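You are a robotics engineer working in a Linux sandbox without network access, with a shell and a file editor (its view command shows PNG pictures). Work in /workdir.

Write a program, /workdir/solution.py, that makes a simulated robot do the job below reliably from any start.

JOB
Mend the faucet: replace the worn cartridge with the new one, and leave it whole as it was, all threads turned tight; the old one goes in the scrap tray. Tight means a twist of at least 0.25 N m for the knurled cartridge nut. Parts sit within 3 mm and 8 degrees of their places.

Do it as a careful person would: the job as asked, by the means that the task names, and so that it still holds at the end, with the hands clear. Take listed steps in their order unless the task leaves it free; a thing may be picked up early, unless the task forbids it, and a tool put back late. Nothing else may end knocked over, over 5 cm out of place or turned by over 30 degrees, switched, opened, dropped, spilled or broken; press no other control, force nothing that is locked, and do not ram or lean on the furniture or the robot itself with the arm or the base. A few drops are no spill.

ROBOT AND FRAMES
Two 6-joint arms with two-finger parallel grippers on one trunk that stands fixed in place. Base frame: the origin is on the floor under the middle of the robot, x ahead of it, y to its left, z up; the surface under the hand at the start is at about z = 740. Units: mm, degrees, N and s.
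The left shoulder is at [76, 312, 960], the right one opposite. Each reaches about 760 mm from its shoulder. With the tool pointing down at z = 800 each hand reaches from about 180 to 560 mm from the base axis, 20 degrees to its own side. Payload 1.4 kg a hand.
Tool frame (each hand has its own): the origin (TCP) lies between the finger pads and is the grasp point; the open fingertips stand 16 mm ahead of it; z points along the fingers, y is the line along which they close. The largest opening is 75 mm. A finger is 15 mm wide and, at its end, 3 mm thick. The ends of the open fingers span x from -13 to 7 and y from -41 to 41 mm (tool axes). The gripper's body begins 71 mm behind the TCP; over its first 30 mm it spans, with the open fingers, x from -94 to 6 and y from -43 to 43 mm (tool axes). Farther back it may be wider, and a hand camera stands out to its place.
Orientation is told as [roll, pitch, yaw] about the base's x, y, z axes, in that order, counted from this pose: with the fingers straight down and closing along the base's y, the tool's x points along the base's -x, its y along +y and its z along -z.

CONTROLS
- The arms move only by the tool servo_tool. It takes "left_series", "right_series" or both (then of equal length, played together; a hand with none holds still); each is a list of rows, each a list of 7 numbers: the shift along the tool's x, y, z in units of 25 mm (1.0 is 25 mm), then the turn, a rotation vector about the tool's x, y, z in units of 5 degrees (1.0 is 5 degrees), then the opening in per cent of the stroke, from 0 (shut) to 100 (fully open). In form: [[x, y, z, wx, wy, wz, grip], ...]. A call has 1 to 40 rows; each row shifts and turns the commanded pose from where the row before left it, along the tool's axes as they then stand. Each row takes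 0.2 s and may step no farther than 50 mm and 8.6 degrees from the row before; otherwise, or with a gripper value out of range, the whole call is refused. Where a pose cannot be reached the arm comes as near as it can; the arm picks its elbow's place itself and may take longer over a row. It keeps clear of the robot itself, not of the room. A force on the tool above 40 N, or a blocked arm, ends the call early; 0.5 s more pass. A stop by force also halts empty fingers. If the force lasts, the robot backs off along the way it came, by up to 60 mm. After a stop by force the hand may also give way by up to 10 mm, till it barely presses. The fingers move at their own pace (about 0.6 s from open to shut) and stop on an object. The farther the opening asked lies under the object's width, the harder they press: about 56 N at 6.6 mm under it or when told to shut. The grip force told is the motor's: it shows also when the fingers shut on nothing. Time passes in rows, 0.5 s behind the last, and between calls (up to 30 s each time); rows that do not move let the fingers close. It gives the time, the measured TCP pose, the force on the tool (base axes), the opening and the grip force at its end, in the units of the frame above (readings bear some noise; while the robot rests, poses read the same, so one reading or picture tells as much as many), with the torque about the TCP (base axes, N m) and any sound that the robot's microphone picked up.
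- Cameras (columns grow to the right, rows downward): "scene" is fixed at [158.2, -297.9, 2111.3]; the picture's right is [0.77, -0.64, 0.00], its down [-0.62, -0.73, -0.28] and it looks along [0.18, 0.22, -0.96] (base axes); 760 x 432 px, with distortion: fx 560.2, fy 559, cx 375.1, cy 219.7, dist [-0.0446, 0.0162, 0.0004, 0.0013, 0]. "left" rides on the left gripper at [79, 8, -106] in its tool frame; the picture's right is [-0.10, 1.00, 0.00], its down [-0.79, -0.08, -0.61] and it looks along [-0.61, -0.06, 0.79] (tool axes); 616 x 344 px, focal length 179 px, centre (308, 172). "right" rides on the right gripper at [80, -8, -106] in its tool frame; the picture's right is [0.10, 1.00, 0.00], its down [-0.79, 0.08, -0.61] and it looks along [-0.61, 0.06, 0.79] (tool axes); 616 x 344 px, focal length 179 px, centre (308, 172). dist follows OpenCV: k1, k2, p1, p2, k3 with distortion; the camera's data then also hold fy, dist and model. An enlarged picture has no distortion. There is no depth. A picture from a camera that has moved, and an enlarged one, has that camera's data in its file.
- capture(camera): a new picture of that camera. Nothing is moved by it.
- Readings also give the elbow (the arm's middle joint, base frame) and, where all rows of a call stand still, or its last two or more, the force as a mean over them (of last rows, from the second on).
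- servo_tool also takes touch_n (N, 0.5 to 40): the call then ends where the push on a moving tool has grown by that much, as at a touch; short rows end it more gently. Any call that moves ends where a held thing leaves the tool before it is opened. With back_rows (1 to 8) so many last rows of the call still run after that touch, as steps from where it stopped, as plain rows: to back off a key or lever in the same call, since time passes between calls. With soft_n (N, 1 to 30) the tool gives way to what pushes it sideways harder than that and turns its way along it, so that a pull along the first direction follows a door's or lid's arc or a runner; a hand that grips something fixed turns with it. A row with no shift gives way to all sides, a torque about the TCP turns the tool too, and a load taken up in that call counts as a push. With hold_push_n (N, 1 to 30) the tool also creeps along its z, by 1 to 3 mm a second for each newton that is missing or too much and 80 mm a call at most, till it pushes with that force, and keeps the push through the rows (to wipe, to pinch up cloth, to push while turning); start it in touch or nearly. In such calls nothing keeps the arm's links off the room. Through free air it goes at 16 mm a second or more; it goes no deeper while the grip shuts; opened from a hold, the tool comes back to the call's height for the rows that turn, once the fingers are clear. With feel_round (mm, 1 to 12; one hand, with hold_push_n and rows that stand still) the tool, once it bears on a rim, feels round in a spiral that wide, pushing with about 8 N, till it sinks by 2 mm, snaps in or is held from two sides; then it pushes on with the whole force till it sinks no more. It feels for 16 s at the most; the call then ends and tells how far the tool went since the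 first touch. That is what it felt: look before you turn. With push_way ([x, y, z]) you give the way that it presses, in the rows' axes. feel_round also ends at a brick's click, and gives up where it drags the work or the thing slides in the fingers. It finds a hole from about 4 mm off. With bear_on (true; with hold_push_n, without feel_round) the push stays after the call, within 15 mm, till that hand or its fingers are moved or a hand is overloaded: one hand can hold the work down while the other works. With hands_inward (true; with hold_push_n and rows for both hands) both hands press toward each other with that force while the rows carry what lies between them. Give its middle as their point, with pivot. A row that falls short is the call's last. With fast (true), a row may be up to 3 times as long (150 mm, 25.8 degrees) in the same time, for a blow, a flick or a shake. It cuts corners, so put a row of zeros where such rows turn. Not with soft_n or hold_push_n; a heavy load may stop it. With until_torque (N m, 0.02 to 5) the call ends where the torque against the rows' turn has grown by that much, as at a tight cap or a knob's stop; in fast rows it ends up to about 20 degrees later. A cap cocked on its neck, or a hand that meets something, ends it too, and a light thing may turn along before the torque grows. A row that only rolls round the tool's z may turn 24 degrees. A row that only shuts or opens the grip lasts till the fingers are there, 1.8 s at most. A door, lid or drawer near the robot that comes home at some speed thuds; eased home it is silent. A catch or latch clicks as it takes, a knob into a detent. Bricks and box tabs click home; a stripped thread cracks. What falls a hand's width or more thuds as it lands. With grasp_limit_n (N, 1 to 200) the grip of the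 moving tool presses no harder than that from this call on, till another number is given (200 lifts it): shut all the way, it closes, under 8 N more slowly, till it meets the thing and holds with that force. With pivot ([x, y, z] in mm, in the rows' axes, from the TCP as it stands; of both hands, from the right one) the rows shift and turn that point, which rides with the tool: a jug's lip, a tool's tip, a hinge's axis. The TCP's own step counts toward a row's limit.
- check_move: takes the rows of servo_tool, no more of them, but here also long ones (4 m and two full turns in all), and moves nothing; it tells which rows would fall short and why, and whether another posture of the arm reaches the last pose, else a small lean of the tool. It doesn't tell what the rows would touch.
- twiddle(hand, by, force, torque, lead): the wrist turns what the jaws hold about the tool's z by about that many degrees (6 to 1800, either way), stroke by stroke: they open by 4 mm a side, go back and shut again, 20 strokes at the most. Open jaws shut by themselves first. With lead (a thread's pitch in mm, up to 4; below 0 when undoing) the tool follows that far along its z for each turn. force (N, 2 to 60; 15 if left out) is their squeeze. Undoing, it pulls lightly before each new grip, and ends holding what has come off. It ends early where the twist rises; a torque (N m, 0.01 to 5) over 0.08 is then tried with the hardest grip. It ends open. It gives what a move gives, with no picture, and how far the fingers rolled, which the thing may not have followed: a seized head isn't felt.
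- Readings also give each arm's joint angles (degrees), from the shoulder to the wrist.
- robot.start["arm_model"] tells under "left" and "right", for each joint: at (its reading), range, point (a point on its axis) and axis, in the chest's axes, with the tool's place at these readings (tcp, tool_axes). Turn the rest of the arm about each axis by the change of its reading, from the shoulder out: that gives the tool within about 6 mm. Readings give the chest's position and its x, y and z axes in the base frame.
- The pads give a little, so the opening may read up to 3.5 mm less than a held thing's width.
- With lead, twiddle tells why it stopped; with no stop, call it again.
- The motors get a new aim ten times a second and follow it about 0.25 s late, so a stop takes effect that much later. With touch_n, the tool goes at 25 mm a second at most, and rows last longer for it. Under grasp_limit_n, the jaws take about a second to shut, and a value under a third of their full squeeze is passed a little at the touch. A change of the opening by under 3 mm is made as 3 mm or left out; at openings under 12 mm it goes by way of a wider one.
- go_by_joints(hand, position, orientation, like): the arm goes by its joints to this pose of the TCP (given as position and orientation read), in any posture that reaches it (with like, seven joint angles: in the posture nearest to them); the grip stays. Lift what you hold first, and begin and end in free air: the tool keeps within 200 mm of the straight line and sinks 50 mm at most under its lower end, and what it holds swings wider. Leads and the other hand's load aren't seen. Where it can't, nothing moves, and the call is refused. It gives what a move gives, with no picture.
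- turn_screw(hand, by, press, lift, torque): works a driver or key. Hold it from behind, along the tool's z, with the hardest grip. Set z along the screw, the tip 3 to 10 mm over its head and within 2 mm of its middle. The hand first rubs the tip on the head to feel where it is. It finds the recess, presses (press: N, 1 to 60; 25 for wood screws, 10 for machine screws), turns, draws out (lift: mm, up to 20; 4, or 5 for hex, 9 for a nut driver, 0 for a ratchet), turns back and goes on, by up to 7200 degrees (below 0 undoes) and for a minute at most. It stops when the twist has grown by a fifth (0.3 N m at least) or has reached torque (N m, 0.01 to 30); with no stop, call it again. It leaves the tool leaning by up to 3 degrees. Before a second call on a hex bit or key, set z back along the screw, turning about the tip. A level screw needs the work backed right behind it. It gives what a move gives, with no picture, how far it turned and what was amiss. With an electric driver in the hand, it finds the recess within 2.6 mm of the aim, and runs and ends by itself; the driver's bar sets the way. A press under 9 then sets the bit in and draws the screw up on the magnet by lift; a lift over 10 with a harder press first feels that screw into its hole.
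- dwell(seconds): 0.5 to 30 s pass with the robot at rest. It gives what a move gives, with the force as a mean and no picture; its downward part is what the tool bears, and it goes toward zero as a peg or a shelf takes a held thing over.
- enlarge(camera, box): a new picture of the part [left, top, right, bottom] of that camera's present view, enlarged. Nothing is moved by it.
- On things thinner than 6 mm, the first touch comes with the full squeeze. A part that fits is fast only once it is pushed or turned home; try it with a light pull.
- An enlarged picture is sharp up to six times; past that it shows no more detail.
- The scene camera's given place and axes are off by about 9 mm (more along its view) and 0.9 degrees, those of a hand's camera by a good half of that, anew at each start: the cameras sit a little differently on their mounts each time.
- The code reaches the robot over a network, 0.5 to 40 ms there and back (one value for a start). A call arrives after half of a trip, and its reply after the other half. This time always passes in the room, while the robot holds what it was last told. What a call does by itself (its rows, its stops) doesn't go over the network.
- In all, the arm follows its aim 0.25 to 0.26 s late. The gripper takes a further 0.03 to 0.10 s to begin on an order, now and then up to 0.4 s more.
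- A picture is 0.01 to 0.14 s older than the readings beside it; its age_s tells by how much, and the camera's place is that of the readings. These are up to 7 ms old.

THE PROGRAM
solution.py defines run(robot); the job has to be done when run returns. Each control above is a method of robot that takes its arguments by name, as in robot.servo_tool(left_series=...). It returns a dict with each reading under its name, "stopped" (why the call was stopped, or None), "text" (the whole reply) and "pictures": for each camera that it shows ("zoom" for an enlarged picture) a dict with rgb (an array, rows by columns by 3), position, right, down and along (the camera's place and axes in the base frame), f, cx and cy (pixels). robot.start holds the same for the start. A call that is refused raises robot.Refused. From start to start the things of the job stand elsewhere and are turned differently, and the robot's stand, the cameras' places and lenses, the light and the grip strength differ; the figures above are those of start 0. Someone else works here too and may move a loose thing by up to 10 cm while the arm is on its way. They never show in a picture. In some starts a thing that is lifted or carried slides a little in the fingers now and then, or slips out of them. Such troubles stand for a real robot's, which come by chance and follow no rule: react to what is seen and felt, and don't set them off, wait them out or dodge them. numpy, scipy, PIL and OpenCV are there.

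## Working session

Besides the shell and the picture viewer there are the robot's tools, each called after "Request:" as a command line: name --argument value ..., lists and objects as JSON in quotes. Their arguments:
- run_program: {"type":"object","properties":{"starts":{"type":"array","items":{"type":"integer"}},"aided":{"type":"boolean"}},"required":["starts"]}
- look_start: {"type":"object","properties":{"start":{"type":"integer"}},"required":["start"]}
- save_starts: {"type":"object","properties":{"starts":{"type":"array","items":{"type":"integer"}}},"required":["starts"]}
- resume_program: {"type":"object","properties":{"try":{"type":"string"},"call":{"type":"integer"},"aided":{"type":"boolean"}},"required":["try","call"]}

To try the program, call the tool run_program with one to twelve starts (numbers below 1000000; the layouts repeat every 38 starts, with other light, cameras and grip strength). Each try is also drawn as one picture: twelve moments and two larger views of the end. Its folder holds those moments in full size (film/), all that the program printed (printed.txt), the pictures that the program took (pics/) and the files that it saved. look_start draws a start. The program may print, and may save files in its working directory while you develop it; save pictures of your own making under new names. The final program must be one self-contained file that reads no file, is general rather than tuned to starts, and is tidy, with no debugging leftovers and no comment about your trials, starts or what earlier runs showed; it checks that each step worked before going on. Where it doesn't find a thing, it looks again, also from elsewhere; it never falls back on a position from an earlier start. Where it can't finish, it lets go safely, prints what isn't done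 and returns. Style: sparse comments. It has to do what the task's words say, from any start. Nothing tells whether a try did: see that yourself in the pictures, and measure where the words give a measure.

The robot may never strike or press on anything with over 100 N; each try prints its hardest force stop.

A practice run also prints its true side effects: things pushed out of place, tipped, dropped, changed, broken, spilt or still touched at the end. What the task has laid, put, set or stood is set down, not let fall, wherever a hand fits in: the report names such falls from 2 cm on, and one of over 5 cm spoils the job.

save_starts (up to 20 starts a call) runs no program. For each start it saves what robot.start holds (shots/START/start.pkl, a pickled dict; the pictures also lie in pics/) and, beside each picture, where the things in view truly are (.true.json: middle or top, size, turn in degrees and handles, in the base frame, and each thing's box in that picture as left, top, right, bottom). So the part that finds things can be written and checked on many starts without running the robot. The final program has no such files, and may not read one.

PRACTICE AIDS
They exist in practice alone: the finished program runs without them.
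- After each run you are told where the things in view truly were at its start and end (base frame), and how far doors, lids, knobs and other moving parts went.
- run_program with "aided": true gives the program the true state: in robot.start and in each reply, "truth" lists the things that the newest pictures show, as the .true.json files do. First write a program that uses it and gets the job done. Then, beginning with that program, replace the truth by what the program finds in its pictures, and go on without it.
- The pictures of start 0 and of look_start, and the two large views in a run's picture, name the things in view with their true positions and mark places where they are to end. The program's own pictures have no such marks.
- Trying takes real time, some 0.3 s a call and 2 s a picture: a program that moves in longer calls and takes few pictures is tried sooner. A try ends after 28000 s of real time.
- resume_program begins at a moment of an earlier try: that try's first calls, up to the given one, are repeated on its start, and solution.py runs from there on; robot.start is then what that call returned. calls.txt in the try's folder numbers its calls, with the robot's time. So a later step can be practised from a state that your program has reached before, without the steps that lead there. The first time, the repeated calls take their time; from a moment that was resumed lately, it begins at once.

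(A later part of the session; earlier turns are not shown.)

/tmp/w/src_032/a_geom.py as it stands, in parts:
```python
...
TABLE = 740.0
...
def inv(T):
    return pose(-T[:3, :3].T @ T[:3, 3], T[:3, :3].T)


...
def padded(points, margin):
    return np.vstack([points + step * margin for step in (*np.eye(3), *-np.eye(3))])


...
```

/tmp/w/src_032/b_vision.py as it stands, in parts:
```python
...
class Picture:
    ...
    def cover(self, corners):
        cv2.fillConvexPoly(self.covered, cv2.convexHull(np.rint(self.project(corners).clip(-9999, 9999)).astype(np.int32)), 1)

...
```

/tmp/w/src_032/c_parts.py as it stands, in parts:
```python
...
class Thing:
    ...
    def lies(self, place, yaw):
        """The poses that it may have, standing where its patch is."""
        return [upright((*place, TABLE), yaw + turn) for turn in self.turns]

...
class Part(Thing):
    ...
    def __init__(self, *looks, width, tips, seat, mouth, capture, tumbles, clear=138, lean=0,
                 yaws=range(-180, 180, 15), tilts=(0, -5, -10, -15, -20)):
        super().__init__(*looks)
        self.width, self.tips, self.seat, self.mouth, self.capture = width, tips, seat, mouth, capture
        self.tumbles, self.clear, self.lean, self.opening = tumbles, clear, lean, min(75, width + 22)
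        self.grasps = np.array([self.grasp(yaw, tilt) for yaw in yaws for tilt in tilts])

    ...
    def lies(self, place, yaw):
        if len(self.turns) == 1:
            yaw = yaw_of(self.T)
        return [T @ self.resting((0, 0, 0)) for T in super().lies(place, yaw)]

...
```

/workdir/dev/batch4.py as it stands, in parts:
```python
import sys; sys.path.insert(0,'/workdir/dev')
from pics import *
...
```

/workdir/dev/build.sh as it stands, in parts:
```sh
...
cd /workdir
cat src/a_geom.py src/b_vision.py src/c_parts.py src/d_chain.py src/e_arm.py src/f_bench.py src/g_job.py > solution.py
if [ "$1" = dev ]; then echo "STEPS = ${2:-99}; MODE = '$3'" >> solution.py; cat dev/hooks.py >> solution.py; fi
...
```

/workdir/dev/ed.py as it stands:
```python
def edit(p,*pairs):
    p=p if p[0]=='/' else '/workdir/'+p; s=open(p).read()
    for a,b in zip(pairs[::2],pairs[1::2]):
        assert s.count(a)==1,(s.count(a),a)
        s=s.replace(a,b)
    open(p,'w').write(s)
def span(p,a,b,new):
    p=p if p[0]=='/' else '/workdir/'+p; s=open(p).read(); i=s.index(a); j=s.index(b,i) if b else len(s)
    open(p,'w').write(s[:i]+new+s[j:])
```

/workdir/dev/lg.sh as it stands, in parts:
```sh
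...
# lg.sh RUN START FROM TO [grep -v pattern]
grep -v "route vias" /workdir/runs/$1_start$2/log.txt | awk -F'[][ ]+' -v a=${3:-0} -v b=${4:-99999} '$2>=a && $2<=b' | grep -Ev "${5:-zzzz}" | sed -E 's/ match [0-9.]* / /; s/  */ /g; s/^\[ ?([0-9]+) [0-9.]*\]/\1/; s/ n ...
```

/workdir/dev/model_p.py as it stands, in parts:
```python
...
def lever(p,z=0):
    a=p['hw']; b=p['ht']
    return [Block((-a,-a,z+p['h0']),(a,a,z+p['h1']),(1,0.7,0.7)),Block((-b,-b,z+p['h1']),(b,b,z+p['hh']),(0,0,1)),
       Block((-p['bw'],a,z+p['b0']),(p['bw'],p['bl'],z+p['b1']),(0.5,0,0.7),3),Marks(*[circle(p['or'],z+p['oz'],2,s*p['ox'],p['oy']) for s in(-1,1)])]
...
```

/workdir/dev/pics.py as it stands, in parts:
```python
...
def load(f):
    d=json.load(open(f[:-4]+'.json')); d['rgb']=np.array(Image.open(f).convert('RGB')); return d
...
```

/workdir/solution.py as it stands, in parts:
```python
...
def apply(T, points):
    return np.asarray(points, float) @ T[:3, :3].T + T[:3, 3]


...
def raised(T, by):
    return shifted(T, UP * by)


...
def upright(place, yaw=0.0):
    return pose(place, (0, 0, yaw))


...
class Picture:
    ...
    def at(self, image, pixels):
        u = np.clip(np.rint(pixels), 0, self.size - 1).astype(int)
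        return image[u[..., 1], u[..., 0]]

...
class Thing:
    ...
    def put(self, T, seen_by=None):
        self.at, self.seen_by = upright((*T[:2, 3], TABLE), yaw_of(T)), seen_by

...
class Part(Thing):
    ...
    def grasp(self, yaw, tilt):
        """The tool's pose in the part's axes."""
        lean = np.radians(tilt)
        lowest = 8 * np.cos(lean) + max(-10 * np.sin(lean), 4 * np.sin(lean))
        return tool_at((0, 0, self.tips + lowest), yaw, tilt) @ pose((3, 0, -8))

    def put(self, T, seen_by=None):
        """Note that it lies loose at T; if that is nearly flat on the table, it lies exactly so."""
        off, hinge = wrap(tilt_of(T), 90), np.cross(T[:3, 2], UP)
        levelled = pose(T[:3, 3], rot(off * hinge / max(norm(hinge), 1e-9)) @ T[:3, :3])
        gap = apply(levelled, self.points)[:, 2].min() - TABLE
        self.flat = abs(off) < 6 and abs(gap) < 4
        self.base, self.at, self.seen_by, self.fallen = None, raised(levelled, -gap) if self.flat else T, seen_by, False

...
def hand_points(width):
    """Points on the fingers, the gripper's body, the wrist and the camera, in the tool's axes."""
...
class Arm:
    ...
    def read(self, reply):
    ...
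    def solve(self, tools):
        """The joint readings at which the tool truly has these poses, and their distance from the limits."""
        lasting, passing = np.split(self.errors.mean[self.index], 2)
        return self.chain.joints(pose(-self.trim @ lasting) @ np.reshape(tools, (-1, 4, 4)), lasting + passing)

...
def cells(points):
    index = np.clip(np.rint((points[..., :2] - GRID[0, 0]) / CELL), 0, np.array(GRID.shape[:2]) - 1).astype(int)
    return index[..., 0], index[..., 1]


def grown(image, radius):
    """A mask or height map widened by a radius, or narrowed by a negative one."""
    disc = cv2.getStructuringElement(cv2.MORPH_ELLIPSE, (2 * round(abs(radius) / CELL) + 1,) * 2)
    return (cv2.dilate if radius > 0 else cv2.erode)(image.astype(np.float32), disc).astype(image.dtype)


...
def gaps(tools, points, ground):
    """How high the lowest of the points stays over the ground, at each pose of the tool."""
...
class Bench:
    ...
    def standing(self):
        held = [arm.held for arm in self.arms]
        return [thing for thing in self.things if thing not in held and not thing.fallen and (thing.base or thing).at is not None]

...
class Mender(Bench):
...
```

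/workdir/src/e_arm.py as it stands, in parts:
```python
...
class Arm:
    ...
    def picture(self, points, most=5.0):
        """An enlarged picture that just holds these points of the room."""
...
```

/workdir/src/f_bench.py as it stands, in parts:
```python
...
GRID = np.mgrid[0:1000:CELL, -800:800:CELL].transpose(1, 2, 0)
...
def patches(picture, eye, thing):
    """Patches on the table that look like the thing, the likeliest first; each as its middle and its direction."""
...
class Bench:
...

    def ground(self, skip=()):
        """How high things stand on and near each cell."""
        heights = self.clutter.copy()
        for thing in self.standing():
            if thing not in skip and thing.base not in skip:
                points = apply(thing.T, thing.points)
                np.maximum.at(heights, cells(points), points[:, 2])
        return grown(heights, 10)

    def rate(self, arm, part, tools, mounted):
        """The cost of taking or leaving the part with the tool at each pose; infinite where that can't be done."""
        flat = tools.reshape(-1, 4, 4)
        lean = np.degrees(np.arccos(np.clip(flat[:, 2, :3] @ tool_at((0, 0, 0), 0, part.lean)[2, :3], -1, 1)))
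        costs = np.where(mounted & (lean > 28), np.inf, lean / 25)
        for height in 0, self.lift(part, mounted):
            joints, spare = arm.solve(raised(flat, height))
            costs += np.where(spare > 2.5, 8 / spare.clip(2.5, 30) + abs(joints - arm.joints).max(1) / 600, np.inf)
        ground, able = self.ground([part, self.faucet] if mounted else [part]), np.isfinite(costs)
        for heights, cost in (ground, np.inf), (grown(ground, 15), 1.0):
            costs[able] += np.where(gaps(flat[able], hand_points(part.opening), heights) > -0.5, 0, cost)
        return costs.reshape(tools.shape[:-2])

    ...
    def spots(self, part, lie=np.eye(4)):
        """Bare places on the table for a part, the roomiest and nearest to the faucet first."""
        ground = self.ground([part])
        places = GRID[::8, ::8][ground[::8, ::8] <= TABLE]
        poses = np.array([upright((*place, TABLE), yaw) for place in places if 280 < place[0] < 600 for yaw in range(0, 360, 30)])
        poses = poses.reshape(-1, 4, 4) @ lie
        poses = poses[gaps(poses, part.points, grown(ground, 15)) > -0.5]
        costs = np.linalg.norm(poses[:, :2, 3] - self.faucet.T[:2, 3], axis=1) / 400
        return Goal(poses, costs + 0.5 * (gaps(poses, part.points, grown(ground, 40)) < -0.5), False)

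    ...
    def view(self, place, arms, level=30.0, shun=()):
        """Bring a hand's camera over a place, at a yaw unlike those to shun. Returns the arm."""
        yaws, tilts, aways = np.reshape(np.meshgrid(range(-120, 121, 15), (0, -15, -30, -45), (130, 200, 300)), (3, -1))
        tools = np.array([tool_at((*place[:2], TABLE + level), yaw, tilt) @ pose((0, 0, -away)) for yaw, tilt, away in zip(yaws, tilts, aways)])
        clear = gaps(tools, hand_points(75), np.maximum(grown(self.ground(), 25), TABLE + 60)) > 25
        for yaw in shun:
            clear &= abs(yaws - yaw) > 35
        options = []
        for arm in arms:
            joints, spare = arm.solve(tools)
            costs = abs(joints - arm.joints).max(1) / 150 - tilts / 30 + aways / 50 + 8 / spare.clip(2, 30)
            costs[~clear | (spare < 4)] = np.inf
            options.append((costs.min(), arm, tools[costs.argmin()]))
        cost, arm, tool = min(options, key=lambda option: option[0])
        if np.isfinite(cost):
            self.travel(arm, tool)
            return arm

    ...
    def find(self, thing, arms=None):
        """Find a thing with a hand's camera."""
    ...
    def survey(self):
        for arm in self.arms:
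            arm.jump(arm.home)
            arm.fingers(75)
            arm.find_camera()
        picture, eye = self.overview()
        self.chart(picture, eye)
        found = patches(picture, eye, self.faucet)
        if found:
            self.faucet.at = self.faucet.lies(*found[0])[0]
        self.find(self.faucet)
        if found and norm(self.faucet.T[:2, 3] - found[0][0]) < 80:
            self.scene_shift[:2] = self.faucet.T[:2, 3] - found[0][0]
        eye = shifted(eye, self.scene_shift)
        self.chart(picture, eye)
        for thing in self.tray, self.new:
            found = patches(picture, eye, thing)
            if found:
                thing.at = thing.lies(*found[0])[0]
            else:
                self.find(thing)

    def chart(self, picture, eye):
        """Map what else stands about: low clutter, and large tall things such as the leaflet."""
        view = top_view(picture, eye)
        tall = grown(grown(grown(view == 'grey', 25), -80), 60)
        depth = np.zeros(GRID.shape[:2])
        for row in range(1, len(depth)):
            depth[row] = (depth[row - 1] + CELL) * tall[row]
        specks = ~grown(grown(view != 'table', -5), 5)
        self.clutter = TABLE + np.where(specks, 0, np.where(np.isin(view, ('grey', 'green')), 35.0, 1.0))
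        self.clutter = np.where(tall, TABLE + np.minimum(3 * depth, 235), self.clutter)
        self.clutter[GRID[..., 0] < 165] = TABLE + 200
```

View /tmp/m.png

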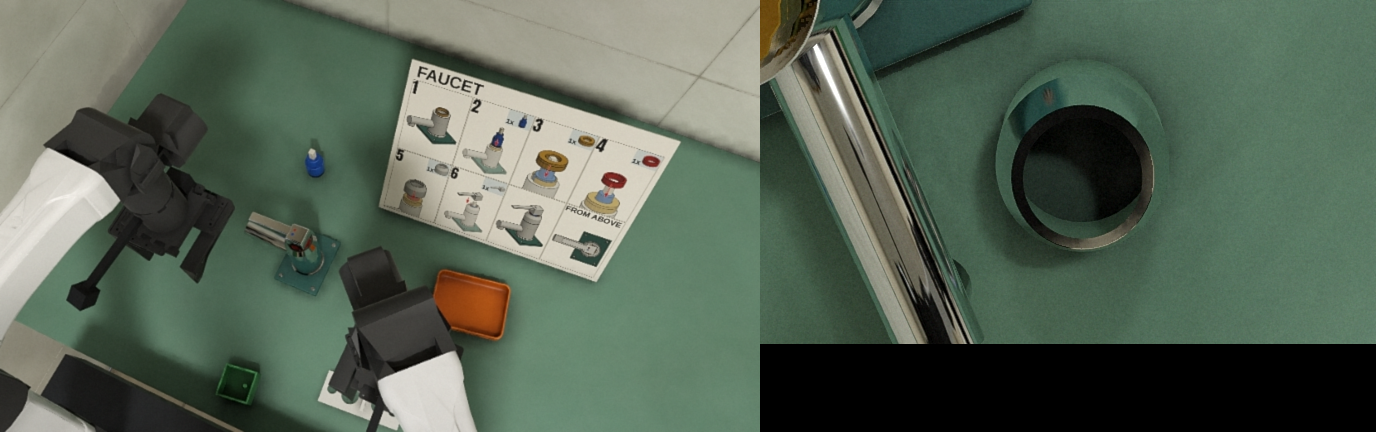

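```bash
cd /workdir && cat > /tmp/w/p4.py <<'EOF'
import pickle,os,numpy as np,cv2,sys
os.chdir('/tmp')
g={}; exec(open('/workdir/solution.py').read(),g); globals().update({k:v for k,v in g.items() if k[0]!='_'})
class R: 
    start=pickle.load(open('/workdir/shots/3/start.pkl','rb')); Refused=KeyError
m=Mender(R); m.clutter[:]=740
rng=np.random.default_rng(0)
for fx in (475,180),(425,330),(525,130):
  m.faucet.put(upright((*fx,740))); m.lever.fallen=m.worn.fallen=True
  m.new.base,m.new.at=m.faucet,upright((0,0,62)); part=m.dome; part.fallen=True
  H=m.clutter.copy()
  for t in m.standing():
    p=apply(t.T,t.points); np.maximum.at(H,cells(p),p[:,2])
  grasps=np.array([part.grasp(y,t) for y in range(-180,180,10) for t in (0,-5,-10,-15,-20,-30,-40)])
  P=[]
  while len(P)<150:
    d=rng.uniform((-110,-100),(110,170))
    plate=np.hypot(*np.maximum(abs(d)-(55,42),0)); spout=np.hypot(d[0],max(0,d[1]-112)) if d[1]>0 else 99
    if 29<min(plate,spout-12+ (12 if 0 else 0))<55: P.append(d)
  for grow,extra in (10,22),(10,12),(5,22),(5,16),(5,10):
    G=grown(H,grow); ok=0
    for d in P:
        tools=upright((*(fx+d),740))@grasps
        able=np.any([(a.solve(tools)[1]>2.5)&(a.solve(raised(tools,80))[1]>2.5) for a in m.arms],axis=0)
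        ok+=np.any(gaps(tools[able],hand_points(part.width+extra),G)>-.5)
    print(fx,grow,extra,round(ok/len(P),2))
EOF
python3 /tmp/w/p4.py
```

```text
(475, 180) 10 22 0.94
(475, 180) 10 12 0.96
(475, 180) 5 22 0.99
(475, 180) 5 16 0.99
(475, 180) 5 10 1.0
(425, 330) 10 22 0.94
(425, 330) 10 12 0.95
(425, 330) 5 22 0.99
(425, 330) 5 16 1.0
(425, 330) 5 10 1.0
(525, 130) 10 22 0.8
(525, 130) 10 12 0.82
(525, 130) 5 22 0.85
(525, 130) 5 16 0.89
(525, 130) 5 10 0.9
```

```bash
cd /workdir && python3 - <<'EOF'
import sys; sys.path.insert(0,'/workdir/dev')
from ed import *
edit('src/f_bench.py',
'''    def ground(self, skip=()):''','''    def ground(self, skip=(), margin=10):''',
"        return grown(heights, 10)\n","        return grown(heights, margin)\n",
'''        ground, able = self.ground([part, self.faucet] if mounted else [part]), np.isfinite(costs)
        for heights, cost in (ground, np.inf), (grown(ground, 15), 1.0):
            costs[able] += np.where(gaps(flat[able], hand_points(part.opening), heights) > -0.5, 0, cost)
''','''        near = np.isfinite(costs)
        for margin, cost in (25, 1.0), (10, 5.0), (5, np.inf):
            ground = self.ground([part, self.faucet] if mounted else [part], margin)
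            near[near] = gaps(flat[near], hand_points(part.opening), ground) < -0.5
            costs[near] += cost
''',
"        ground = self.ground([part])\n        places = GRID[::8, ::8][ground[::8, ::8] <= TABLE]","        places = GRID[::8, ::8][self.ground([part])[::8, ::8] <= TABLE]",
"gaps(poses, part.points, grown(ground, 15))","gaps(poses, part.points, self.ground([part], 25))",
"gaps(poses, part.points, grown(ground, 40))","gaps(poses, part.points, self.ground([part], 60))",
"np.maximum(grown(self.ground(), 25), TABLE + 60)","np.maximum(self.ground(margin=35), TABLE + 60)",
'''        self.chart(picture, eye)
        for thing in self.tray, self.new:
            found = patches(picture, eye, thing)
            if found:
                thing.at = thing.lies(*found[0])[0]
            else:
                self.find(thing)
''','''        for thing in self.tray, self.new:
            found = patches(picture, eye, thing)
            if found:
                thing.at = thing.lies(*found[0])[0]
            else:
                self.find(thing)
        for thing in self.standing():
            picture.cover(apply(inv(eye) @ thing.T, padded(thing.points, 12)))
        self.chart(picture, eye)
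''',
"GRID[..., 0] < 165]","GRID[..., 0] < 145]")
edit('src/c_parts.py',"tilts=(0, -5, -10, -15, -20)):","tilts=(0, -5, -10, -15, -20, -30, -40)):")
EOF
cat runs/032_start4/printed.txt; grep -E "screw|stroke|TROUBLE|=====" runs/032_start4/log.txt | sed -E 's/np.float64//; s/  */ /g' | cut -c1-170 | sed -n 5,62p
```

```text
take the nut off: the nut does not come loose
The faucet is mended.
calls 845 pics 92 real 1260 cpu 73
[ 73 114.5] ===== take the nut off
[ 73 114.5] stroke (-10, (-85.5), np.float64(40.5))
[ 90 145.0] screw ((126.0), 180, 10) twist 0.00 rose 2.0 w 47.2 .00 TRUE [525.0, 130.0] foot 828.0 y126 t0
[ 97 161.3] screw ((126.0), 180, 10) twist 0.08 rose 0.9 w 47.2 .08 TRUE [525.0, 130.0] foot 829.0 y-109 t0
[ 108 182.0] screw ((126.0), 180, 10) twist 0.00 rose 0.9 w 47.0 .00 TRUE [525.0, 130.0] foot 829.0 y17 t0
[ 120 204.1] screw ((126.0), 180, 10) twist 0.03 rose 1.9 w 47.3 .03 TRUE [525.0, 130.0] foot 830.0 y142 t0
[ 128 220.5] screw ((126.0), 180, 10) twist 0.04 rose 0.7 w 46.8 .04 TRUE [525.0, 130.0] foot 831.0 y-92 t0
[ 139 240.8] screw ((126.0), 180, 10) twist 0.00 rose 0.5 w 47.5 .00 TRUE [525.0, 130.0] foot 831.0 y34 t0
[ 151 262.8] screw ((126.0), 180, 10) twist 0.08 rose 1.9 w 46.9 .08 TRUE [525.0, 130.0] foot 832.0 y159 t0
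[ 158 278.8] screw ((126.0), 180, 10) twist 0.11 rose 0.9 w 47.2 .11 TRUE [525.0, 130.0] foot 832.0 y-75 t0
[ 167 295.6] screw ((126.0), 180, 10) twist 0.11 rose 0.4 w 47.3 .11 TRUE [525.0, 130.0] foot 833.0 y50 t0
[ 179 317.6] screw ((126.0), 180, 10) twist 0.09 rose 0.7 w 46.9 .09 TRUE [525.0, 130.0] foot 833.0 y175 t0
[ 190 338.5] screw ((126.0), 180, 10) twist 0.10 rose 0.4 w 47.5 .10 TRUE [525.0, 130.0] foot 834.0 y-59 t0
[ 201 359.7] screw ((126.0), 180, 10) twist 0.04 rose 4.8 w 46.9 .04 TRUE [525.0, 130.0] foot 834.0 y67 t1
[ 209 375.2] screw ((126.0), 180, 10) twist 0.04 rose 2.9 w 47.3 .04 TRUE [525.0, 130.0] foot 834.0 y-166 t1
[ 220 395.3] screw ((126.0), 180, 10) twist 0.04 rose 3.3 w 47.0 .04 TRUE [525.0, 130.0] foot 834.0 y-42 t0
[ 230 413.8] screw ((126.0), 180, 10) twist 0.03 rose 1.8 w 46.8 .03 TRUE [525.0, 130.0] foot 834.0 y86 t1
[ 241 434.1] screw ((126.0), 180, 10) twist 0.02 rose 3.5 w 47.5 .02 TRUE [525.0, 130.0] foot 834.0 y-148 t1
[ 250 451.9] screw ((126.0), 180, 10) twist 0.01 rose 2.9 w 46.8 .01 TRUE [525.0, 130.0] foot 833.0 y-23 t2
[ 261 473.9] screw ((126.0), 180, 10) twist 0.04 rose 2.4 w 47.3 .04 TRUE [525.0, 130.0] foot 834.0 y102 t1
[ 272 494.3] screw ((126.0), 180, 10) twist 0.01 rose 4.4 w 46.9 .01 TRUE [525.0, 130.0] foot 835.0 y-136 t0
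[ 280 512.1] screw ((126.0), 180, 10) twist 0.04 rose 3.9 w 47.2 .04 TRUE [525.0, 130.0] foot 834.0 y-9 t0
[ 285 519.8] ===== take the nut off
[ 285 519.8] stroke (-10, (-85.5), np.float64(40.5))
[ 302 546.9] screw ((126.0), 180, 10) twist 0.72 rose 3.4 w 46.8 .72 TRUE [525.0, 130.0] foot 834.0 y-6 t0
[ 312 567.8] screw ((126.0), 180, 10) twist 0.79 rose 1.3 w 46.8 .79 TRUE [525.0, 130.0] foot 834.0 y-6 t0
[ 323 589.3] screw ((126.0), 180, 10) twist 0.04 rose 4.6 w 47.2 .04 TRUE [526.0, 129.0] foot 837.0 y120 t1
[ 335 611.3] screw ((126.0), 180, 10) twist 0.06 rose 5.1 w 46.8 .06 TRUE [526.0, 129.0] foot 838.0 y-114 t0
[ 365 656.9] ===== put the worn cartridge in the scrap tray
[ 415 740.9] ===== views
[ 422 757.0] ===== put the new cartridge on
[ 491 870.9] ===== put the nut on
[ 515 908.4] ===== tighten the nut
[ 515 908.4] stroke (-15, (-85.5), np.float64(40.5))
[ 534 942.1] screw ((-126.0), 21, -10, 0.25) twist 0.21 rose -1.5 w 46.9 .18 .11 .06 .11 .15 .21 TRUE [525.0, 130.0] foot 833.0 y120 t0
[ 550 971.5] screw ((-126.0), 21, -10, 0.25) twist 0.19 rose -1.2 w 47.5 .12 .06 .13 .13 .03 .19 TRUE [525.0, 130.0] foot 833.0 y-5 t0
[ 562 993.9] screw ((-126.0), 21, -10, 0.25) twist 0.10 rose -1.8 w 47.0 .08 .07 .10 .03 .05 .05 TRUE [525.0, 130.0] foot 832.0 y-128 t0
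[ 578 1021.0] screw ((-126.0), 21, -10, 0.25) twist 0.10 rose -1.9 w 47.5 .09 .10 .10 .09 .08 .01 TRUE [525.0, 130.0] foot 832.0 y106 t0
[ 591 1045.6] screw ((-126.0), 21, -10, 0.25) twist 0.11 rose -2.1 w 47.0 .07 .07 .11 .11 .05 .01 TRUE [525.0, 130.0] foot 831.0 y-17 t0
[ 605 1072.1] screw ((-126.0), 21, -10, 0.25) twist 0.18 rose -1.7 w 47.5 .15 .12 .18 .14 .13 .10 TRUE [525.0, 130.0] foot 831.0 y-143 t0
[ 618 1095.6] screw ((-126.0), 21, -10, 0.25) twist 0.13 rose -2.1 w 47.3 .01 .06 .13 .09 .10 .08 TRUE [525.0, 130.0] foot 830.0 y93 t0
[ 634 1125.4] screw ((-126.0), 21, -10, 0.25) twist 0.15 rose -1.4 w 47.2 .09 .13 .15 .00 .12 .04 TRUE [525.0, 130.0] foot 830.0 y-34 t0
[ 646 1148.5] screw ((-126.0), 21, -10, 0.25) twist 0.13 rose -2.2 w 47.5 .13 .05 .10 .05 .09 .01 TRUE [525.0, 130.0] foot 829.0 y-159 t0
[ 662 1176.6] screw ((-126.0), 21, -10, 0.25) twist 0.16 rose -1.9 w 46.9 .16 .11 .14 .13 .02 .01 TRUE [525.0, 130.0] foot 829.0 y76 t0
[ 678 1204.8] screw ((-126.0), 21, -10, 0.25) twist 0.12 rose -1.9 w 47.5 .09 .11 .11 .12 .02 .03 TRUE [525.0, 130.0] foot 828.0 y-50 t0
[ 692 1230.3] screw ((-126.0), 21, -10, 0.25) twist 0.56 rose -1.2 w 47.3 .12 .06 .15 .56 TRUE [525.0, 130.0] foot 828.0 y-118 t0
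[ 711 1253.9] screw (-24, 1.5, 0, 0.55) twist 0.58 rose 0.4 w 46.8 .32 .39 .54 .53 .42 .19 .38 .58 TRUE [525.0, 130.0] foot 828.0 y-119 t0
[ 716 1260.3] ===== put the ring on
[ 743 1299.3] ===== put the dome on
[ 781 1358.2] ===== put the lever on
```

```bash
cd /workdir && n=$(grep -n "===== put the lever on" runs/032_start18/log.txt | head -1 | cut -d: -f1); sed -n "$((n-4)),\$p" runs/032_start18/log.txt | grep -v "sight l faucet" | sed -E 's/ match [0-9.]* / /; s/  */ /g; s/ d\[[^]]*\]//; s/^\[ ?([0-9]+) [0-9.]*\]/\1/' | grep -v "21.5 *\] ()" | cut -c1-170
```

```text
609 sight l dome True n3 score 0.70 cnt 151 -> (469.2,329.3,826.3 y0.7 t0.4) TRUE [475.0, 330.0] foot 826.0 y-3 t0
610 sight l new cartridge True n1 score 0.68 cnt 94 -> (468.8,329.3,803.0 y0.7 t0.4) TRUE [475.0, 331.0] foot 802.0 y1 t0
610 fit dome at (0.0,-0.1,86.3 y-0.0 t0.4) TRUE [475.0, 330.0] foot 826.0 y-3 t0 stem -0.0 TRUE [475.0, 331.0] foot 802.0 y1 t0
610 ===== put the lever on
610 plan lever left (395.5,80.0,759.1 y-0.6 t12.0) stops False
612 travel l (395.5,80.0,839.1 y-0.6 t12.0) err [-5.24 3.56 3.18]
613 sight l lever True n1 score 0.71 cnt 147 -> (398.6,78.6,740.0 y-91.0 t0.0) TRUE [440.0, 79.0] foot 740.0 y-92 t0
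616 sight l lever True n1 score 0.74 cnt 139 -> (398.8,79.9,740.0 y-90.8 t0.0) TRUE [440.0, 79.0] foot 740.0 y-92 t0
623 close_on lever False w 51.2 tool (381.5,88.4,839.3 y-1.4 t10.4)
623 pick lever False
623 plan lever left (394.2,80.0,759.1 y-0.8 t12.0) stops False
625 travel l (394.2,80.0,839.1 y-0.8 t12.0) err [-7.05 3.74 -0.63]
626 sight l lever True n1 score 0.71 cnt 146 -> (398.5,79.0,740.0 y-90.8 t0.0) TRUE [440.0, 79.0] foot 740.0 y-92 t0
629 sight l lever True n1 score 0.74 cnt 141 -> (398.9,80.1,740.0 y-90.8 t0.0) TRUE [440.0, 79.0] foot 740.0 y-92 t0
636 close_on lever False w 51.2 tool (383.7,86.7,838.2 y-1.5 t10.4)
636 pick lever False
636 plan lever left (394.3,80.1,759.1 y-0.8 t12.0) stops False
638 travel l (394.3,80.1,839.1 y-0.8 t12.0) err [-5.41 3.25 -1.86]
639 sight l lever True n1 score 0.72 cnt 140 -> (398.8,79.3,740.0 y-90.8 t0.0) TRUE [440.0, 79.0] foot 740.0 y-92 t0
642 sight l lever True n1 score 0.75 cnt 139 -> (398.8,80.1,740.0 y-90.8 t0.0) TRUE [440.0, 79.0] foot 740.0 y-92 t0
649 close_on lever False w 51.2 tool (384.2,86.4,839.1 y-1.5 t10.2)
649 pick lever False
649 plan lever left (394.2,80.1,759.1 y-0.8 t12.0) stops False
651 travel l (394.2,80.1,839.1 y-0.8 t12.0) err [-3.51 2.92 -2.51]
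652 sight l lever True n1 score 0.73 cnt 141 -> (399.2,79.8,740.0 y-90.6 t0.0) TRUE [440.0, 79.0] foot 740.0 y-92 t0
655 sight l lever True n1 score 0.76 cnt 140 -> (398.4,79.9,740.0 y-90.8 t0.0) TRUE [440.0, 79.0] foot 740.0 y-92 t0
662 close_on lever False w 51.2 tool (388.1,85.2,839.9 y-1.1 t11.0)
662 pick lever False
662 plan lever left (393.8,80.0,759.1 y-0.8 t12.0) stops False
664 travel l (393.8,80.0,839.1 y-0.8 t12.0) err [-2.45 0.44 -1.27]
665 sight l lever True n1 score 0.70 cnt 135 -> (397.9,78.6,740.0 y-90.9 t0.0) TRUE [440.0, 79.0] foot 740.0 y-92 t0
668 sight l lever True n1 score 0.74 cnt 135 -> (397.6,79.1,740.0 y-90.9 t0.0) TRUE [440.0, 79.0] foot 740.0 y-92 t0
675 close_on lever False w 51.2 tool (384.9,85.1,840.5 y-1.4 t10.7)
675 pick lever False
675 plan lever left (393.0,79.2,759.1 y-0.9 t12.0) stops False
677 travel l (393.0,79.2,839.1 y-0.9 t12.0) err [-3.24 1.19 0.74]
678 sight l lever True n1 score 0.70 cnt 135 -> (398.0,78.7,740.0 y-90.8 t0.0) TRUE [440.0, 79.0] foot 740.0 y-92 t0
681 sight l lever True n1 score 0.74 cnt 136 -> (398.5,80.4,740.0 y-90.8 t0.0) TRUE [440.0, 79.0] foot 740.0 y-92 t0
686 close_on lever True w 29.6 tool (395.4,77.1,759.3 y-0.8 t12.5)
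688 pick lever True
689 travel l (469.0,324.6,906.1 y90.7 t12.0) err [ 3.08 0.79 -2.8 ]
690 sight_held lever True n2 score 0.70 cnt 99 -> (471.9,328.4,882.6 y0.5 t2.6) TRUE [479.0, 362.0] foot 879.0 y0 t3
691 bring [ 0. 0. 26.5] () -> [ 0.65 2.18 24.84]
693 sight_held lever True n2 score 0.71 cnt 100 -> (471.0,330.7,882.7 y0.7 t0.2) TRUE [477.0, 368.0] foot 883.0 y0 t0
699 bring [0. 0. 8.5] () -> [ 2.94 1.46 16.98]
705 bring [0. 0. 8.5] () -> [ 1.79 1.4 14.76]
708 bring [0. 0. 8.5] () -> [ 0.93 2.1 14.52]
710 sight_held lever True n2 score 0.68 cnt 97 -> (471.5,329.2,886.0 y0.6 t1.9) TRUE [478.0, 364.0] foot 882.0 y0 t3
713 bring [0. 0. 8.5] () -> [ 0.73 0.84 15.67]
719 bring [ 0. -0.25 8.5 ] () -> [-0.1 1.41 15.85]
725 bring [ 0. -0.25 8.5 ] () -> [ 0.27 1.59 15.83]
727 sight_held lever True n2 score 0.69 cnt 96 -> (469.3,328.2,881.3 y0.5 t0.3) TRUE [476.0, 362.0] foot 881.0 y0 t1
730 bring [ 0. -0.25 8.5 ] () -> [-0.09 -0.44 15.88]
732 bring [-0.25 0.25 8.5 ] () -> [ 0.08 -0.2 15.88]
738 bring [-0.5 0.25 8.5 ] () -> [-1.05 0.21 15.96]
740 sight_held lever True n2 score 0.68 cnt 95 -> (467.2,327.6,882.0 y0.4 t0.2) TRUE [474.0, 363.0] foot 882.0 y0 t0
743 bring [ 0. -1.25 8.5 ] () -> [-0.71 -0.82 16.12]
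749 bring [ 0.25 -1.25 8.5 ] () -> [-0.71 0.85 16.1 ]
753 bring [ 0.25 -1.25 8.5 ] () -> [-0.62 -0. 16.02]
755 sight_held lever True n2 score 0.68 cnt 96 -> (467.8,327.1,884.6 y0.2 t0.1) TRUE [475.0, 362.0] foot 884.0 y-1 t0
761 bring [ 0. -1.5 8.5] () -> [-1.9 -0.73 16.59]
763 bring [ 0. -1.5 8.5] () -> [-1.24 -0.36 16.5 ]
769 bring [ 0. -1.5 8.5] () -> [-1.36 -0.22 16.43]
771 sight_held lever True n2 score 0.68 cnt 95 -> (468.4,326.9,885.1 y0.2 t0.2) TRUE [475.0, 362.0] foot 885.0 y-1 t0
777 bring [ 0. -1.5 8.5] () -> [-1.9 -0.09 16.66]
783 bring [ 0. -1.5 8.5] () -> [-2.49 -1.76 16.4 ]
787 bring [ 0. -1.5 8.5] () -> [-1.94 -0.44 16.41]
789 sight_held lever True n2 score 0.70 cnt 98 -> (468.6,326.9,882.4 y0.5 t0.3) TRUE [475.0, 362.0] foot 882.0 y0 t0
795 bring [ 0. -1.5 8.5] () -> [-2.29 -0.81 16.29]
801 bring [ 0.25 -1.5 8.5 ] () -> [-2.15 -1.59 16.33]
804 bring [ 0.25 -1.5 8.5 ] () -> [-1.66 -1.87 16.27]
806 sight_held lever True n2 score 0.70 cnt 99 -> (467.3,327.9,882.4 y0.6 t0.3) TRUE [474.0, 362.0] foot 882.0 y-1 t0
809 bring [ 0.25 -1.5 8.5 ] () -> [-2.3 -1.2 16.13]
813 bring [ 0.25 -1.5 8.5 ] () -> [-2.55 -1.13 16.04]
816 bring [ 0.25 -1.5 8.5 ] () -> [-1.06 -2.3 16.3 ]
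818 sight_held lever True n2 score 0.67 cnt 94 -> (469.1,328.2,885.5 y0.1 t0.1) TRUE [476.0, 362.0] foot 886.0 y-1 t0
824 bring [ 0.25 -1.25 8.5 ] () -> [-0.46 0.61 16.33]
830 bring [ 0.25 -1.25 8.5 ] () -> [-1.23 0.48 16.47]
836 bring [ 0.25 -1.25 8.5 ] () -> [-0.55 0.35 16.45]
838 sight_held lever True n2 score 0.67 cnt 94 -> (468.7,327.5,882.4 y0.7 t0.2) TRUE [475.0, 364.0] foot 882.0 y0 t0
842 bring [ 0.25 -1.25 8.5 ] () -> [-0.77 -1.31 16.48]
846 bring [ 0.5 -1.25 8.5 ] () -> [-0.63 -0.85 16.28]
851 bring [ 0.5 -1.25 8.5 ] () -> [-0.5 -1.01 16.34]
851 enter TROUBLE the lever does not go in
853 fit TROUBLE the lever does not go in
853 ===== put the lever on
854 travel l (435.3,80.2,838.0 y-0.6 t16.9) err [-6.44 1.93 -1.79]
855 sight_held lever True n2 score 0.68 cnt 95 -> (433.3,82.3,818.2 y-90.2 t1.1) TRUE [474.0, 83.0] foot 816.0 y-91 t2
861 lower (440.0,80.0,740.0 y-90.0 t0.0)
862 sight l lever True n1 score 0.73 cnt 139 -> (430.0,83.1,740.0 y-91.2 t0.0) TRUE [472.0, 83.0] foot 740.0 y-92 t0
862 plan lever left (425.4,83.2,759.1 y-1.2 t12.0) stops False
864 travel l (425.4,83.2,839.1 y-1.2 t12.0) err [-5.38 -0.07 -1.66]
865 sight l lever True n1 score 0.72 cnt 137 -> (430.3,84.5,740.0 y-91.0 t0.0) TRUE [472.0, 83.0] foot 740.0 y-92 t0
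868 sight l lever True n1 score 0.75 cnt 137 -> (430.1,84.9,740.0 y-91.0 t0.0) TRUE [472.0, 83.0] foot 740.0 y-92 t0
875 close_on lever True w 29.6 tool (425.9,85.0,759.2 y-1.0 t12.0)
877 pick lever True
878 travel l (468.8,324.3,906.1 y90.6 t12.0) err [-0.03 2.34 -0.51]
879 sight_held lever True n2 score 0.71 cnt 99 -> (468.7,331.6,886.6 y0.9 t0.7) TRUE [476.0, 365.0] foot 888.0 y0 t0
880 bring [ 0. 0. 26.5] () -> [-1.85 1.51 25.17]
882 sight_held lever True n2 score 0.75 cnt 105 -> (467.8,329.6,881.0 y0.5 t0.5) TRUE [474.0, 365.0] foot 881.0 y-1 t0
886 bring [0. 0. 8.5] () -> [ 0.44 1.64 16.67]
892 bring [0. 0. 8.5] () -> [ 0.03 0.25 16.79]
895 bring [ 0. -0.75 8.5 ] () -> [-0.98 -0.41 16.51]
897 sight_held lever True n2 score 0.75 cnt 105 -> (469.3,328.4,883.1 y0.4 t0.2) TRUE [476.0, 365.0] foot 883.0 y-1 t0
902 bring [ 0. -0.75 8.5 ] () -> [-0.22 1.16 16.54]
908 bring [ 0. -0.75 8.5 ] () -> [-0.84 0.76 16.27]
913 bring [ 0. -0.75 8.5 ] () -> [-1.64 0.96 16.27]
915 sight_held lever True n2 score 0.74 cnt 104 -> (467.6,327.9,884.1 y0.5 t0.1) TRUE [474.0, 363.0] foot 884.0 y-1 t0
918 bring [ 0. -0.75 8.5 ] () -> [-2.99 0.47 16.07]
923 bring [ 0. -0.75 8.5 ] () -> [-2.33 -0.17 16.06]
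929 bring [ 0. -0.75 8.5 ] () -> [-0.71 -0.84 15.69]
931 sight_held lever True n2 score 0.73 cnt 102 -> (469.2,330.0,883.2 y0.2 t0.1) TRUE [476.0, 364.0] foot 883.0 y-1 t0
935 bring [ 0.25 -0.75 8.5 ] () -> [-0.29 0.3 15.84]
940 bring [ 0.25 -0.75 8.5 ] () -> [0.11 0.81 9.17]
940 enter lever [0.11 0.81]
941 bring [ 0.11 0.81 -10. ] ((0, 0, 0),) -> [ 0.29 1.66 -0.11]
945 sight l lever True n3 score 0.74 cnt 137 -> (468.9,329.4,860.8 y0.8 t2.2) TRUE [475.0, 366.0] foot 858.0 y0 t3
945 fit lever at (0.1,0.1,120.8 y0.1 t2.2) TRUE [475.0, 366.0] foot 858.0 y0 t3 stem -0.0 TRUE [475.0, 331.0] foot 802.0 y1 t0
946 travel l (265.0,440.0,1015.0 y0.0 t0.0) err [2.49 3.21 6.1 ]
946 play [[-0.24 -0.81 -0.45 -0.76 -0.74 0.13]
 [ 0.12 0.82 0.6 -0.32 -0.19 0.75]] errors [-0.26 -0.65 0.9 0.88 -0.92 -0.15 0.02 0.01 0.01 -0.03 -0.01 0. ] [0. 0. 0. 0. 0. 0. 0. 0. 0. 0. 0. 0.]
```

```bash
cd /workdir && grep -l feel_round runs/*/solution.py | tr '\n' ' '; echo; cat dev/mv.py; python3 dev/mv.py 032 18 605 640
```

```text
runs/025_start5/solution.py 
import sys; sys.path.insert(0,'/workdir/dev')
from vt import *
g=load_src('a_geom','b_vision','c_parts','d_chain')
s=pickle.load(open('/workdir/shots/10/start.pkl','rb'))
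CH={k:g['Chain'](s['arm_model'][k],g['pose'](s['chest position'],np.transpose(s['chest axes']))) for k in ('left','right')}
def wrench(ch,q,tau):
    T=ch.poses(q[None])[0]; J=np.zeros((6,6))
    for j in range(6):
        T2=ch.poses((q+np.eye(6)[j]*0.01)[None])[0]
        J[:3,j]=(T2[:3,3]-T[:3,3])/1000/np.radians(0.01); J[3:,j]=g['Rotation'].from_matrix(T2[:3,:3]@T[:3,:3].T).as_rotvec()/np.radians(0.01)
    return np.linalg.solve(J.T,tau)
if __name__=='__main__':
  M=pickle.load(open(f'/workdir/runs/{sys.argv[1]}_start{sys.argv[2]}/dbg.pkl','rb'))['moves']
  for m in M:
    if int(sys.argv[3])<=m['call']<=int(sys.argv[4]):
        ch=CH[m['side']]; T=ch.poses(np.array([m['path'][-1],m['end']])); lag=m['path'][-1]+m['lead']-m['end']
        print(m['call'],'at',np.round(T[1,:3,3],1),'aim-at',np.round(T[0,:3,3]-T[1,:3,3],1),'rot',np.round(g['between'](T[1],T[0])[3:],1),'F',np.round(wrench(ch,m['end'],np.radians(lag)*[80,80,80,10,10,10]),1),m.get('force',''))
608 at [476.  330.5 906.4] aim-at [-0.7 -1.3 -1.7] rot [ 0.  0. -0.] F [-10.1  -2.6  -0.9   0.6  -2.5   0.6] 
612 at [397.3  79.9 842.3] aim-at [ 5.1 -2.7 -3.3] rot [-0.5  0.1 -0.2] F [ 9.4 -8.5  1.5  2.   2.3  0.2] 
614 at [395.5  77.5 841.8] aim-at [ 5.4 -2.9 -2.6] rot [-0.1  0.1 -0.2] F [ 21.1 -16.5   1.5   3.9   5.3   0.4] 
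615 at [395.4  79.  767.5] aim-at [ 5.5 -4.4 -2.8] rot [-0.2  0.3 -0. ] F [ 20.5 -15.   -5.    3.6   5.1   0.4] 
617 at [394.3  80.1 760.1] aim-at [ 7.2 -4.  -1.3] rot [ 0.1 -0.3 -0.3] F [ 18.4 -12.9  -5.2   3.1   4.5   0.3] 
623 at [388.8  84.5 839.3] aim-at [ 6.  -4.3 -0.2] rot [ 0.  -0.2 -0.3] F [ 17.9 -13.1   5.8   3.2   4.5   0.4] 
625 at [394.4  79.8 838.6] aim-at [ 7.  -3.7  0.6] rot [ 0.3 -0.5 -0.4] F [ 24.1 -16.6   2.    4.    5.9   0.4] 
627 at [394.1  79.1 837.7] aim-at [ 6.6 -3.8  1.1] rot [ 0.2 -0.5 -0.6] F [ 24.7 -18.8   2.5   4.5   6.2   0.5] 
628 at [394.   80.7 762.8] aim-at [ 6.7 -5.4  1.6] rot [ 0.4 -0.7 -0.4] F [ 15.9 -11.9  -5.1   2.8   3.9   0.3] 
630 at [394.8  80.4 758.7] aim-at [ 7.  -4.   0.2] rot [ 0.2 -0.5 -0.8] F [ 18.9 -13.   -6.3   3.1   4.6   0.3] 
636 at [391.   82.9 838.3] aim-at [ 4.6 -2.8  1. ] rot [ 0.  -0.2 -0.3] F [ 18.2 -13.1   6.1   3.3   4.7   0.4] 
638 at [396.2  79.6 837.4] aim-at [ 5.4 -3.3  1.9] rot [ 0.4 -0.8 -0.5] F [ 21.5 -15.    0.9   3.6   5.3   0.4] 
640 at [398.8  76.4 837.2] aim-at [ 2.5 -0.8  1.5] rot [ 0.  -0.1 -0.4] F [ 22.1 -16.7   1.5   4.    5.6   0.4] 
```

```bash
cd /workdir && cat > /tmp/w/mv2.py <<'EOF'
import sys,pickle,numpy as np
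np.set_printoptions(precision=2,suppress=True,linewidth=200)
M=pickle.load(open(f'/workdir/runs/{sys.argv[1]}_start{sys.argv[2]}/dbg.pkl','rb'))['moves']
for m in M:
    if int(sys.argv[3])<=m['call']<=int(sys.argv[4]) and (m['free'] or len(sys.argv)>5):
        print(m['call'],m['side'][0],'q',m['end'].round(0),'way',(m['path'][-1]-m['start']).round(1),'cmd-q',m['path'][-1]+m['lead']-m['end'])
EOF
python3 /tmp/w/mv2.py 032 18 600 700; grep -n -B3 -A25 feel_round runs/025_start5/solution.py | tail -50; cat runs/025_start5/printed.txt | cut -c1-250 | tail -20
```

```text
608 l q [-10.  34.  77.  68.  91.  78.] way [-0.  -3.4 -8.7 12.2  0.1  0.1] cmd-q [ 0.14 -1.2   0.33 -0.51  0.24  1.06]
612 l q [33. 32. 95. 42. 97. 31.] way [ 42.7  -0.2  16.  -25.    6.8 -46.4] cmd-q [ 0.46  0.7  -1.16 -0.27  0.68  0.51]
614 l q [33. 32. 95. 42. 97. 31.] way [ 0.5  1.6 -1.8  0.4  0.4  0.2] cmd-q [ 0.34  2.05 -2.09  0.36  0.47  1.07]
615 l q [ 33.  40. 101.  28.  97.  31.] way [ -0.1   9.6   3.7 -13.2   0.1   0.2] cmd-q [ 0.1   2.33 -1.97  0.46  0.47  1.02]
617 l q [ 33.  41. 101.  27.  97.  31.] way [-0.1  2.5 -2.2 -0.1  0.1  0.2] cmd-q [-0.04  2.09 -1.77  0.07  0.5   1.01]
623 l q [33. 32. 95. 43. 97. 31.] way [-0.2 -8.  -7.1 15.7  0.2  0.2] cmd-q [ 0.06  0.51 -2.46  0.75  0.48  1.1 ]
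625 l q [33. 32. 95. 42. 97. 31.] way [ 0.   1.4 -2.1 -1.1  0.1  0.5] cmd-q [-0.11  2.05 -2.42  0.05  0.4   0.96]
627 l q [33. 32. 95. 42. 97. 31.] way [ 0.   1.1 -1.9  0.3  0.1  0.3] cmd-q [ 0.27  2.12 -2.57  0.67  0.45  1.2 ]
628 l q [ 33.  41. 100.  28.  97.  31.] way [ -0.1   9.    3.8 -13.3   0.1   0.4] cmd-q [ 0.11  2.04 -1.43  0.09  0.46  1.13]
630 l q [ 33.  41. 101.  27.  97.  31.] way [-0.1  1.3 -1.4 -0.9  0.1  0.2] cmd-q [-0.08  2.41 -1.64  0.16  0.44  0.69]
636 l q [33. 32. 95. 43. 97. 31.] way [-0.2 -8.5 -6.2 14.9  0.1  0.2] cmd-q [-0.01  0.46 -2.49  0.99  0.44  1.04]
638 l q [33. 33. 94. 42. 97. 31.] way [-0.1  0.7 -1.3 -1.3  0.   0.5] cmd-q [-0.06  2.01 -2.05 -0.22  0.41  1.09]
640 l q [33. 33. 94. 42. 97. 31.] way [ 0.1  0.4 -1.  -0.3  0.1  0.5] cmd-q [ 0.2   2.06 -2.17  0.43  0.37  1.11]
641 l q [ 33.  41. 100.  28.  97.  31.] way [ -0.1   8.3   4.7 -13.1   0.    0.3] cmd-q [ 0.01  2.16 -1.62  0.18  0.41  1.15]
643 l q [ 33.  41. 100.  28.  97.  31.] way [-0.   1.1 -1.1 -1.   0.   0.2] cmd-q [-0.12  2.41 -1.5  -0.68  0.46  0.72]
649 l q [33. 33. 94. 44. 97. 31.] way [-0.2 -8.6 -6.1 14.7  0.1  0.1] cmd-q [-0.09  0.37 -2.12  0.66  0.42  1.14]
651 l q [33. 33. 94. 42. 97. 31.] way [-0.   0.6 -1.  -1.7  0.2  0.6] cmd-q [ 0.05  1.84 -1.91 -0.44  0.49  1.29]
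653 l q [33. 33. 94. 42. 97. 31.] way [ 0.1  0.1 -0.6 -0.3  0.2  0.6] cmd-q [ 0.16  1.96 -2.17 -0.19  0.59  1.19]
654 l q [ 33.  41. 100.  28.  97.  32.] way [ -0.1   8.2   5.  -13.6   0.2   0.2] cmd-q [-0.15  2.04 -1.56  0.12  0.52  1.05]
656 l q [ 33.  42. 100.  28.  97.  31.] way [ 0.   0.9 -0.8 -0.8  0.2 -0.1] cmd-q [ 0.1   2.15 -1.26 -0.42  0.58  0.6 ]
662 l q [33. 32. 94. 43. 97. 31.] way [-0.1 -8.6 -6.1 14.8  0.1  0.1] cmd-q [ 0.01  0.56 -2.41  0.75  0.38  1.19]
664 l q [33. 33. 94. 42. 97. 31.] way [ 0.2  0.6 -0.8 -0.9  0.1  0.5] cmd-q [ 0.14  1.8  -1.84 -0.35  0.54  1.4 ]
666 l q [33. 33. 94. 42. 97. 31.] way [ 0.2  0.1 -0.3 -0.1  0.2  0.5] cmd-q [ 0.26  1.9  -1.91  0.12  0.54  1.39]
667 l q [ 33.  41. 100.  28.  97.  31.] way [  0.1   8.2   5.3 -13.2   0.2   0.5] cmd-q [ 0.07  2.38 -1.77  0.17  0.44  1.19]
669 l q [ 33.  41. 100.  28.  97.  31.] way [-0.2  1.3 -1.  -0.8  0.1  0.3] cmd-q [-0.12  2.35 -1.47 -0.85  0.49  1.18]
675 l q [33. 32. 94. 43. 97. 31.] way [-0.2 -8.6 -6.  14.6  0.1  0.1] cmd-q [-0.1   0.78 -2.5   0.82  0.47  1.22]
677 l q [33. 33. 94. 42. 97. 31.] way [ 0.2  0.8 -0.9 -1.4  0.2  0.5] cmd-q [ 0.13  2.32 -2.09 -0.42  0.55  1.18]
679 l q [33. 33. 94. 42. 97. 31.] way [-0.   0.6 -0.6 -0.3  0.2  0.3] cmd-q [ 0.14  1.87 -2.   -0.5   0.55  1.22]
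680 l q [ 33.  41. 100.  28.  97.  31.] way [ -0.    7.9   5.3 -13.9   0.2   0.2] cmd-q [ 0.03  2.16 -1.47 -0.1   0.49  1.18]
682 l q [ 33.  41. 100.  27.  97.  31.] way [-0.1  0.9 -0.6 -1.   0.1  0. ] cmd-q [-0.26  2.37 -1.54 -0.19  0.34  0.79]
689 l q [ -4.  34.  77.  68. 103.  86.] way [-37.3  -0.3 -15.8  26.2   5.8  54.6] cmd-q [-0.05  0.7   0.55 -0.63  0.34  1.48]
691 l q [ -4.  33.  78.  68. 106.  86.] way [ 0.9 -1.3  1.3 -0.1  2.9  1.3] cmd-q [ 0.59 -0.73  0.11  0.26  0.58  1.84]
692 l q [ -4.  33.  79.  67. 106.  87.] way [ 0.4 -0.5  1.5 -1.3  0.2  0.7] cmd-q [ 0.49  1.22  0.48 -0.58  0.47  1.58]
694 l q [ -3.  33.  78.  67. 106.  86.] way [ 0.5 -0.2  0.6 -0.1  0.1  0.2] cmd-q [ 0.58  1.02 -0.69  0.08  0.39  0.97]
700 l q [ -3.  33.  78.  66. 106.  87.] way [ 0.2 -0.3 -0.6  1.6 -0.   0.7] cmd-q [ 0.35 -0.61 -0.56  0.41 -0.3   1.63]
119-            d=L.go(L.cp+[0,0,-3]); t=find(d,N); e=F[:2]+[0,36.5]+off-np.array(t['centre'][:2])
120-            if i<2: L.go(L.cp+[*e*0.9,0])
121-        sh(d,str(off))
122:        d=robot.servo_tool(left_series=[[0,0,0,0,0,0,0]]*10,hold_push_n=8,feel_round=4); L.take(d); sh(d,'   '); 
123-        print('     ',[l for l in d['text'].split('\n') if not l.startswith(('time_s','left','right','chest','stops so'))])
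124-        sync(L)
    661.1 [426.0, 265.0, 874.0] 862.0 179.0 1 [426.4 226.2 882.2] -0.5 stopped in row 10 (left hand): it sank and bears again, or is held from two sides; the commanded pose is now the measured one
      ['the left tool went since the first touch: [0.9, -0.5, -16.0]', 'stopped in row 10 (left hand): it sank and bears again, or is held from two sides; the commanded pose is now the measured one']
(-2, 0) 667.1 [423.0, 265.0, 892.0] 879.0 179.0 1 [424.1 227.9 899.8] 0.6 None
    673.7 [426.0, 265.0, 883.0] 871.0 179.0 1 [426.2 226.2 891.2] 0.2 stopped in row 10 (left hand): it sank and bears again, or is held from two sides; the commanded pose is now the measured one
      ['the left tool went since the first touch: [1.3, -0.1, -7.0]', 'stopped in row 10 (left hand): it sank and bears again, or is held from two sides; the commanded pose is now the measured one']
(2, 0) 679.8 [427.0, 266.0, 893.0] 881.0 179.0 1 [427.6 227.1 901.2] 1.2 None
    697.4 [429.0, 264.0, 889.0] 875.0 178.0 4 [428.6 228.8 897.9] 8.7 None
      ['the left tool went since the first touch: [0.0, -0.7, 0.6]']
(0, 2.5) 703.5 [425.0, 267.0, 894.0] 882.0 178.0 0 [425.6 230.1 902.2] 1.0 None
    721.0 [427.0, 266.0, 889.0] 875.0 178.0 4 [426.6 229.9 897.4] 9.3 None
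      ['the left tool went since the first touch: [0.1, -0.8, 0.2]']
(0, -1.5) 727.2 [425.0, 265.0, 894.0] 882.0 178.0 1 [425.8 225.9 902.3] 0.4 None
    744.7 [426.0, 264.0, 890.0] 877.0 178.0 3 [425.8 226.9 897.4] 8.6 None
      ['the left tool went since the first touch: [0.0, -0.7, 0.3]']
(1.5, 2) 750.8 [426.0, 268.0, 893.0] 881.0 178.0 1 [427.4 230.8 901.3] 1.5 None
    768.1 [428.0, 268.0, 889.0] 873.0 177.0 5 [427.6 232.3 897.6] 7.3 None
      ['the left tool went since the first touch: [-0.1, -0.1, 0.6]']
(-1.5, -1) 774.3 [424.0, 265.0, 893.0] 881.0 178.0 1 [424.6 226.5 900.8] 1.1 None
    791.6 [424.0, 265.0, 884.0] 870.0 -180.0 5 [424.5 225.3 891.1] 8.6 None
      ['the left tool went since the first touch: [0.3, -0.4, -6.2]']
```

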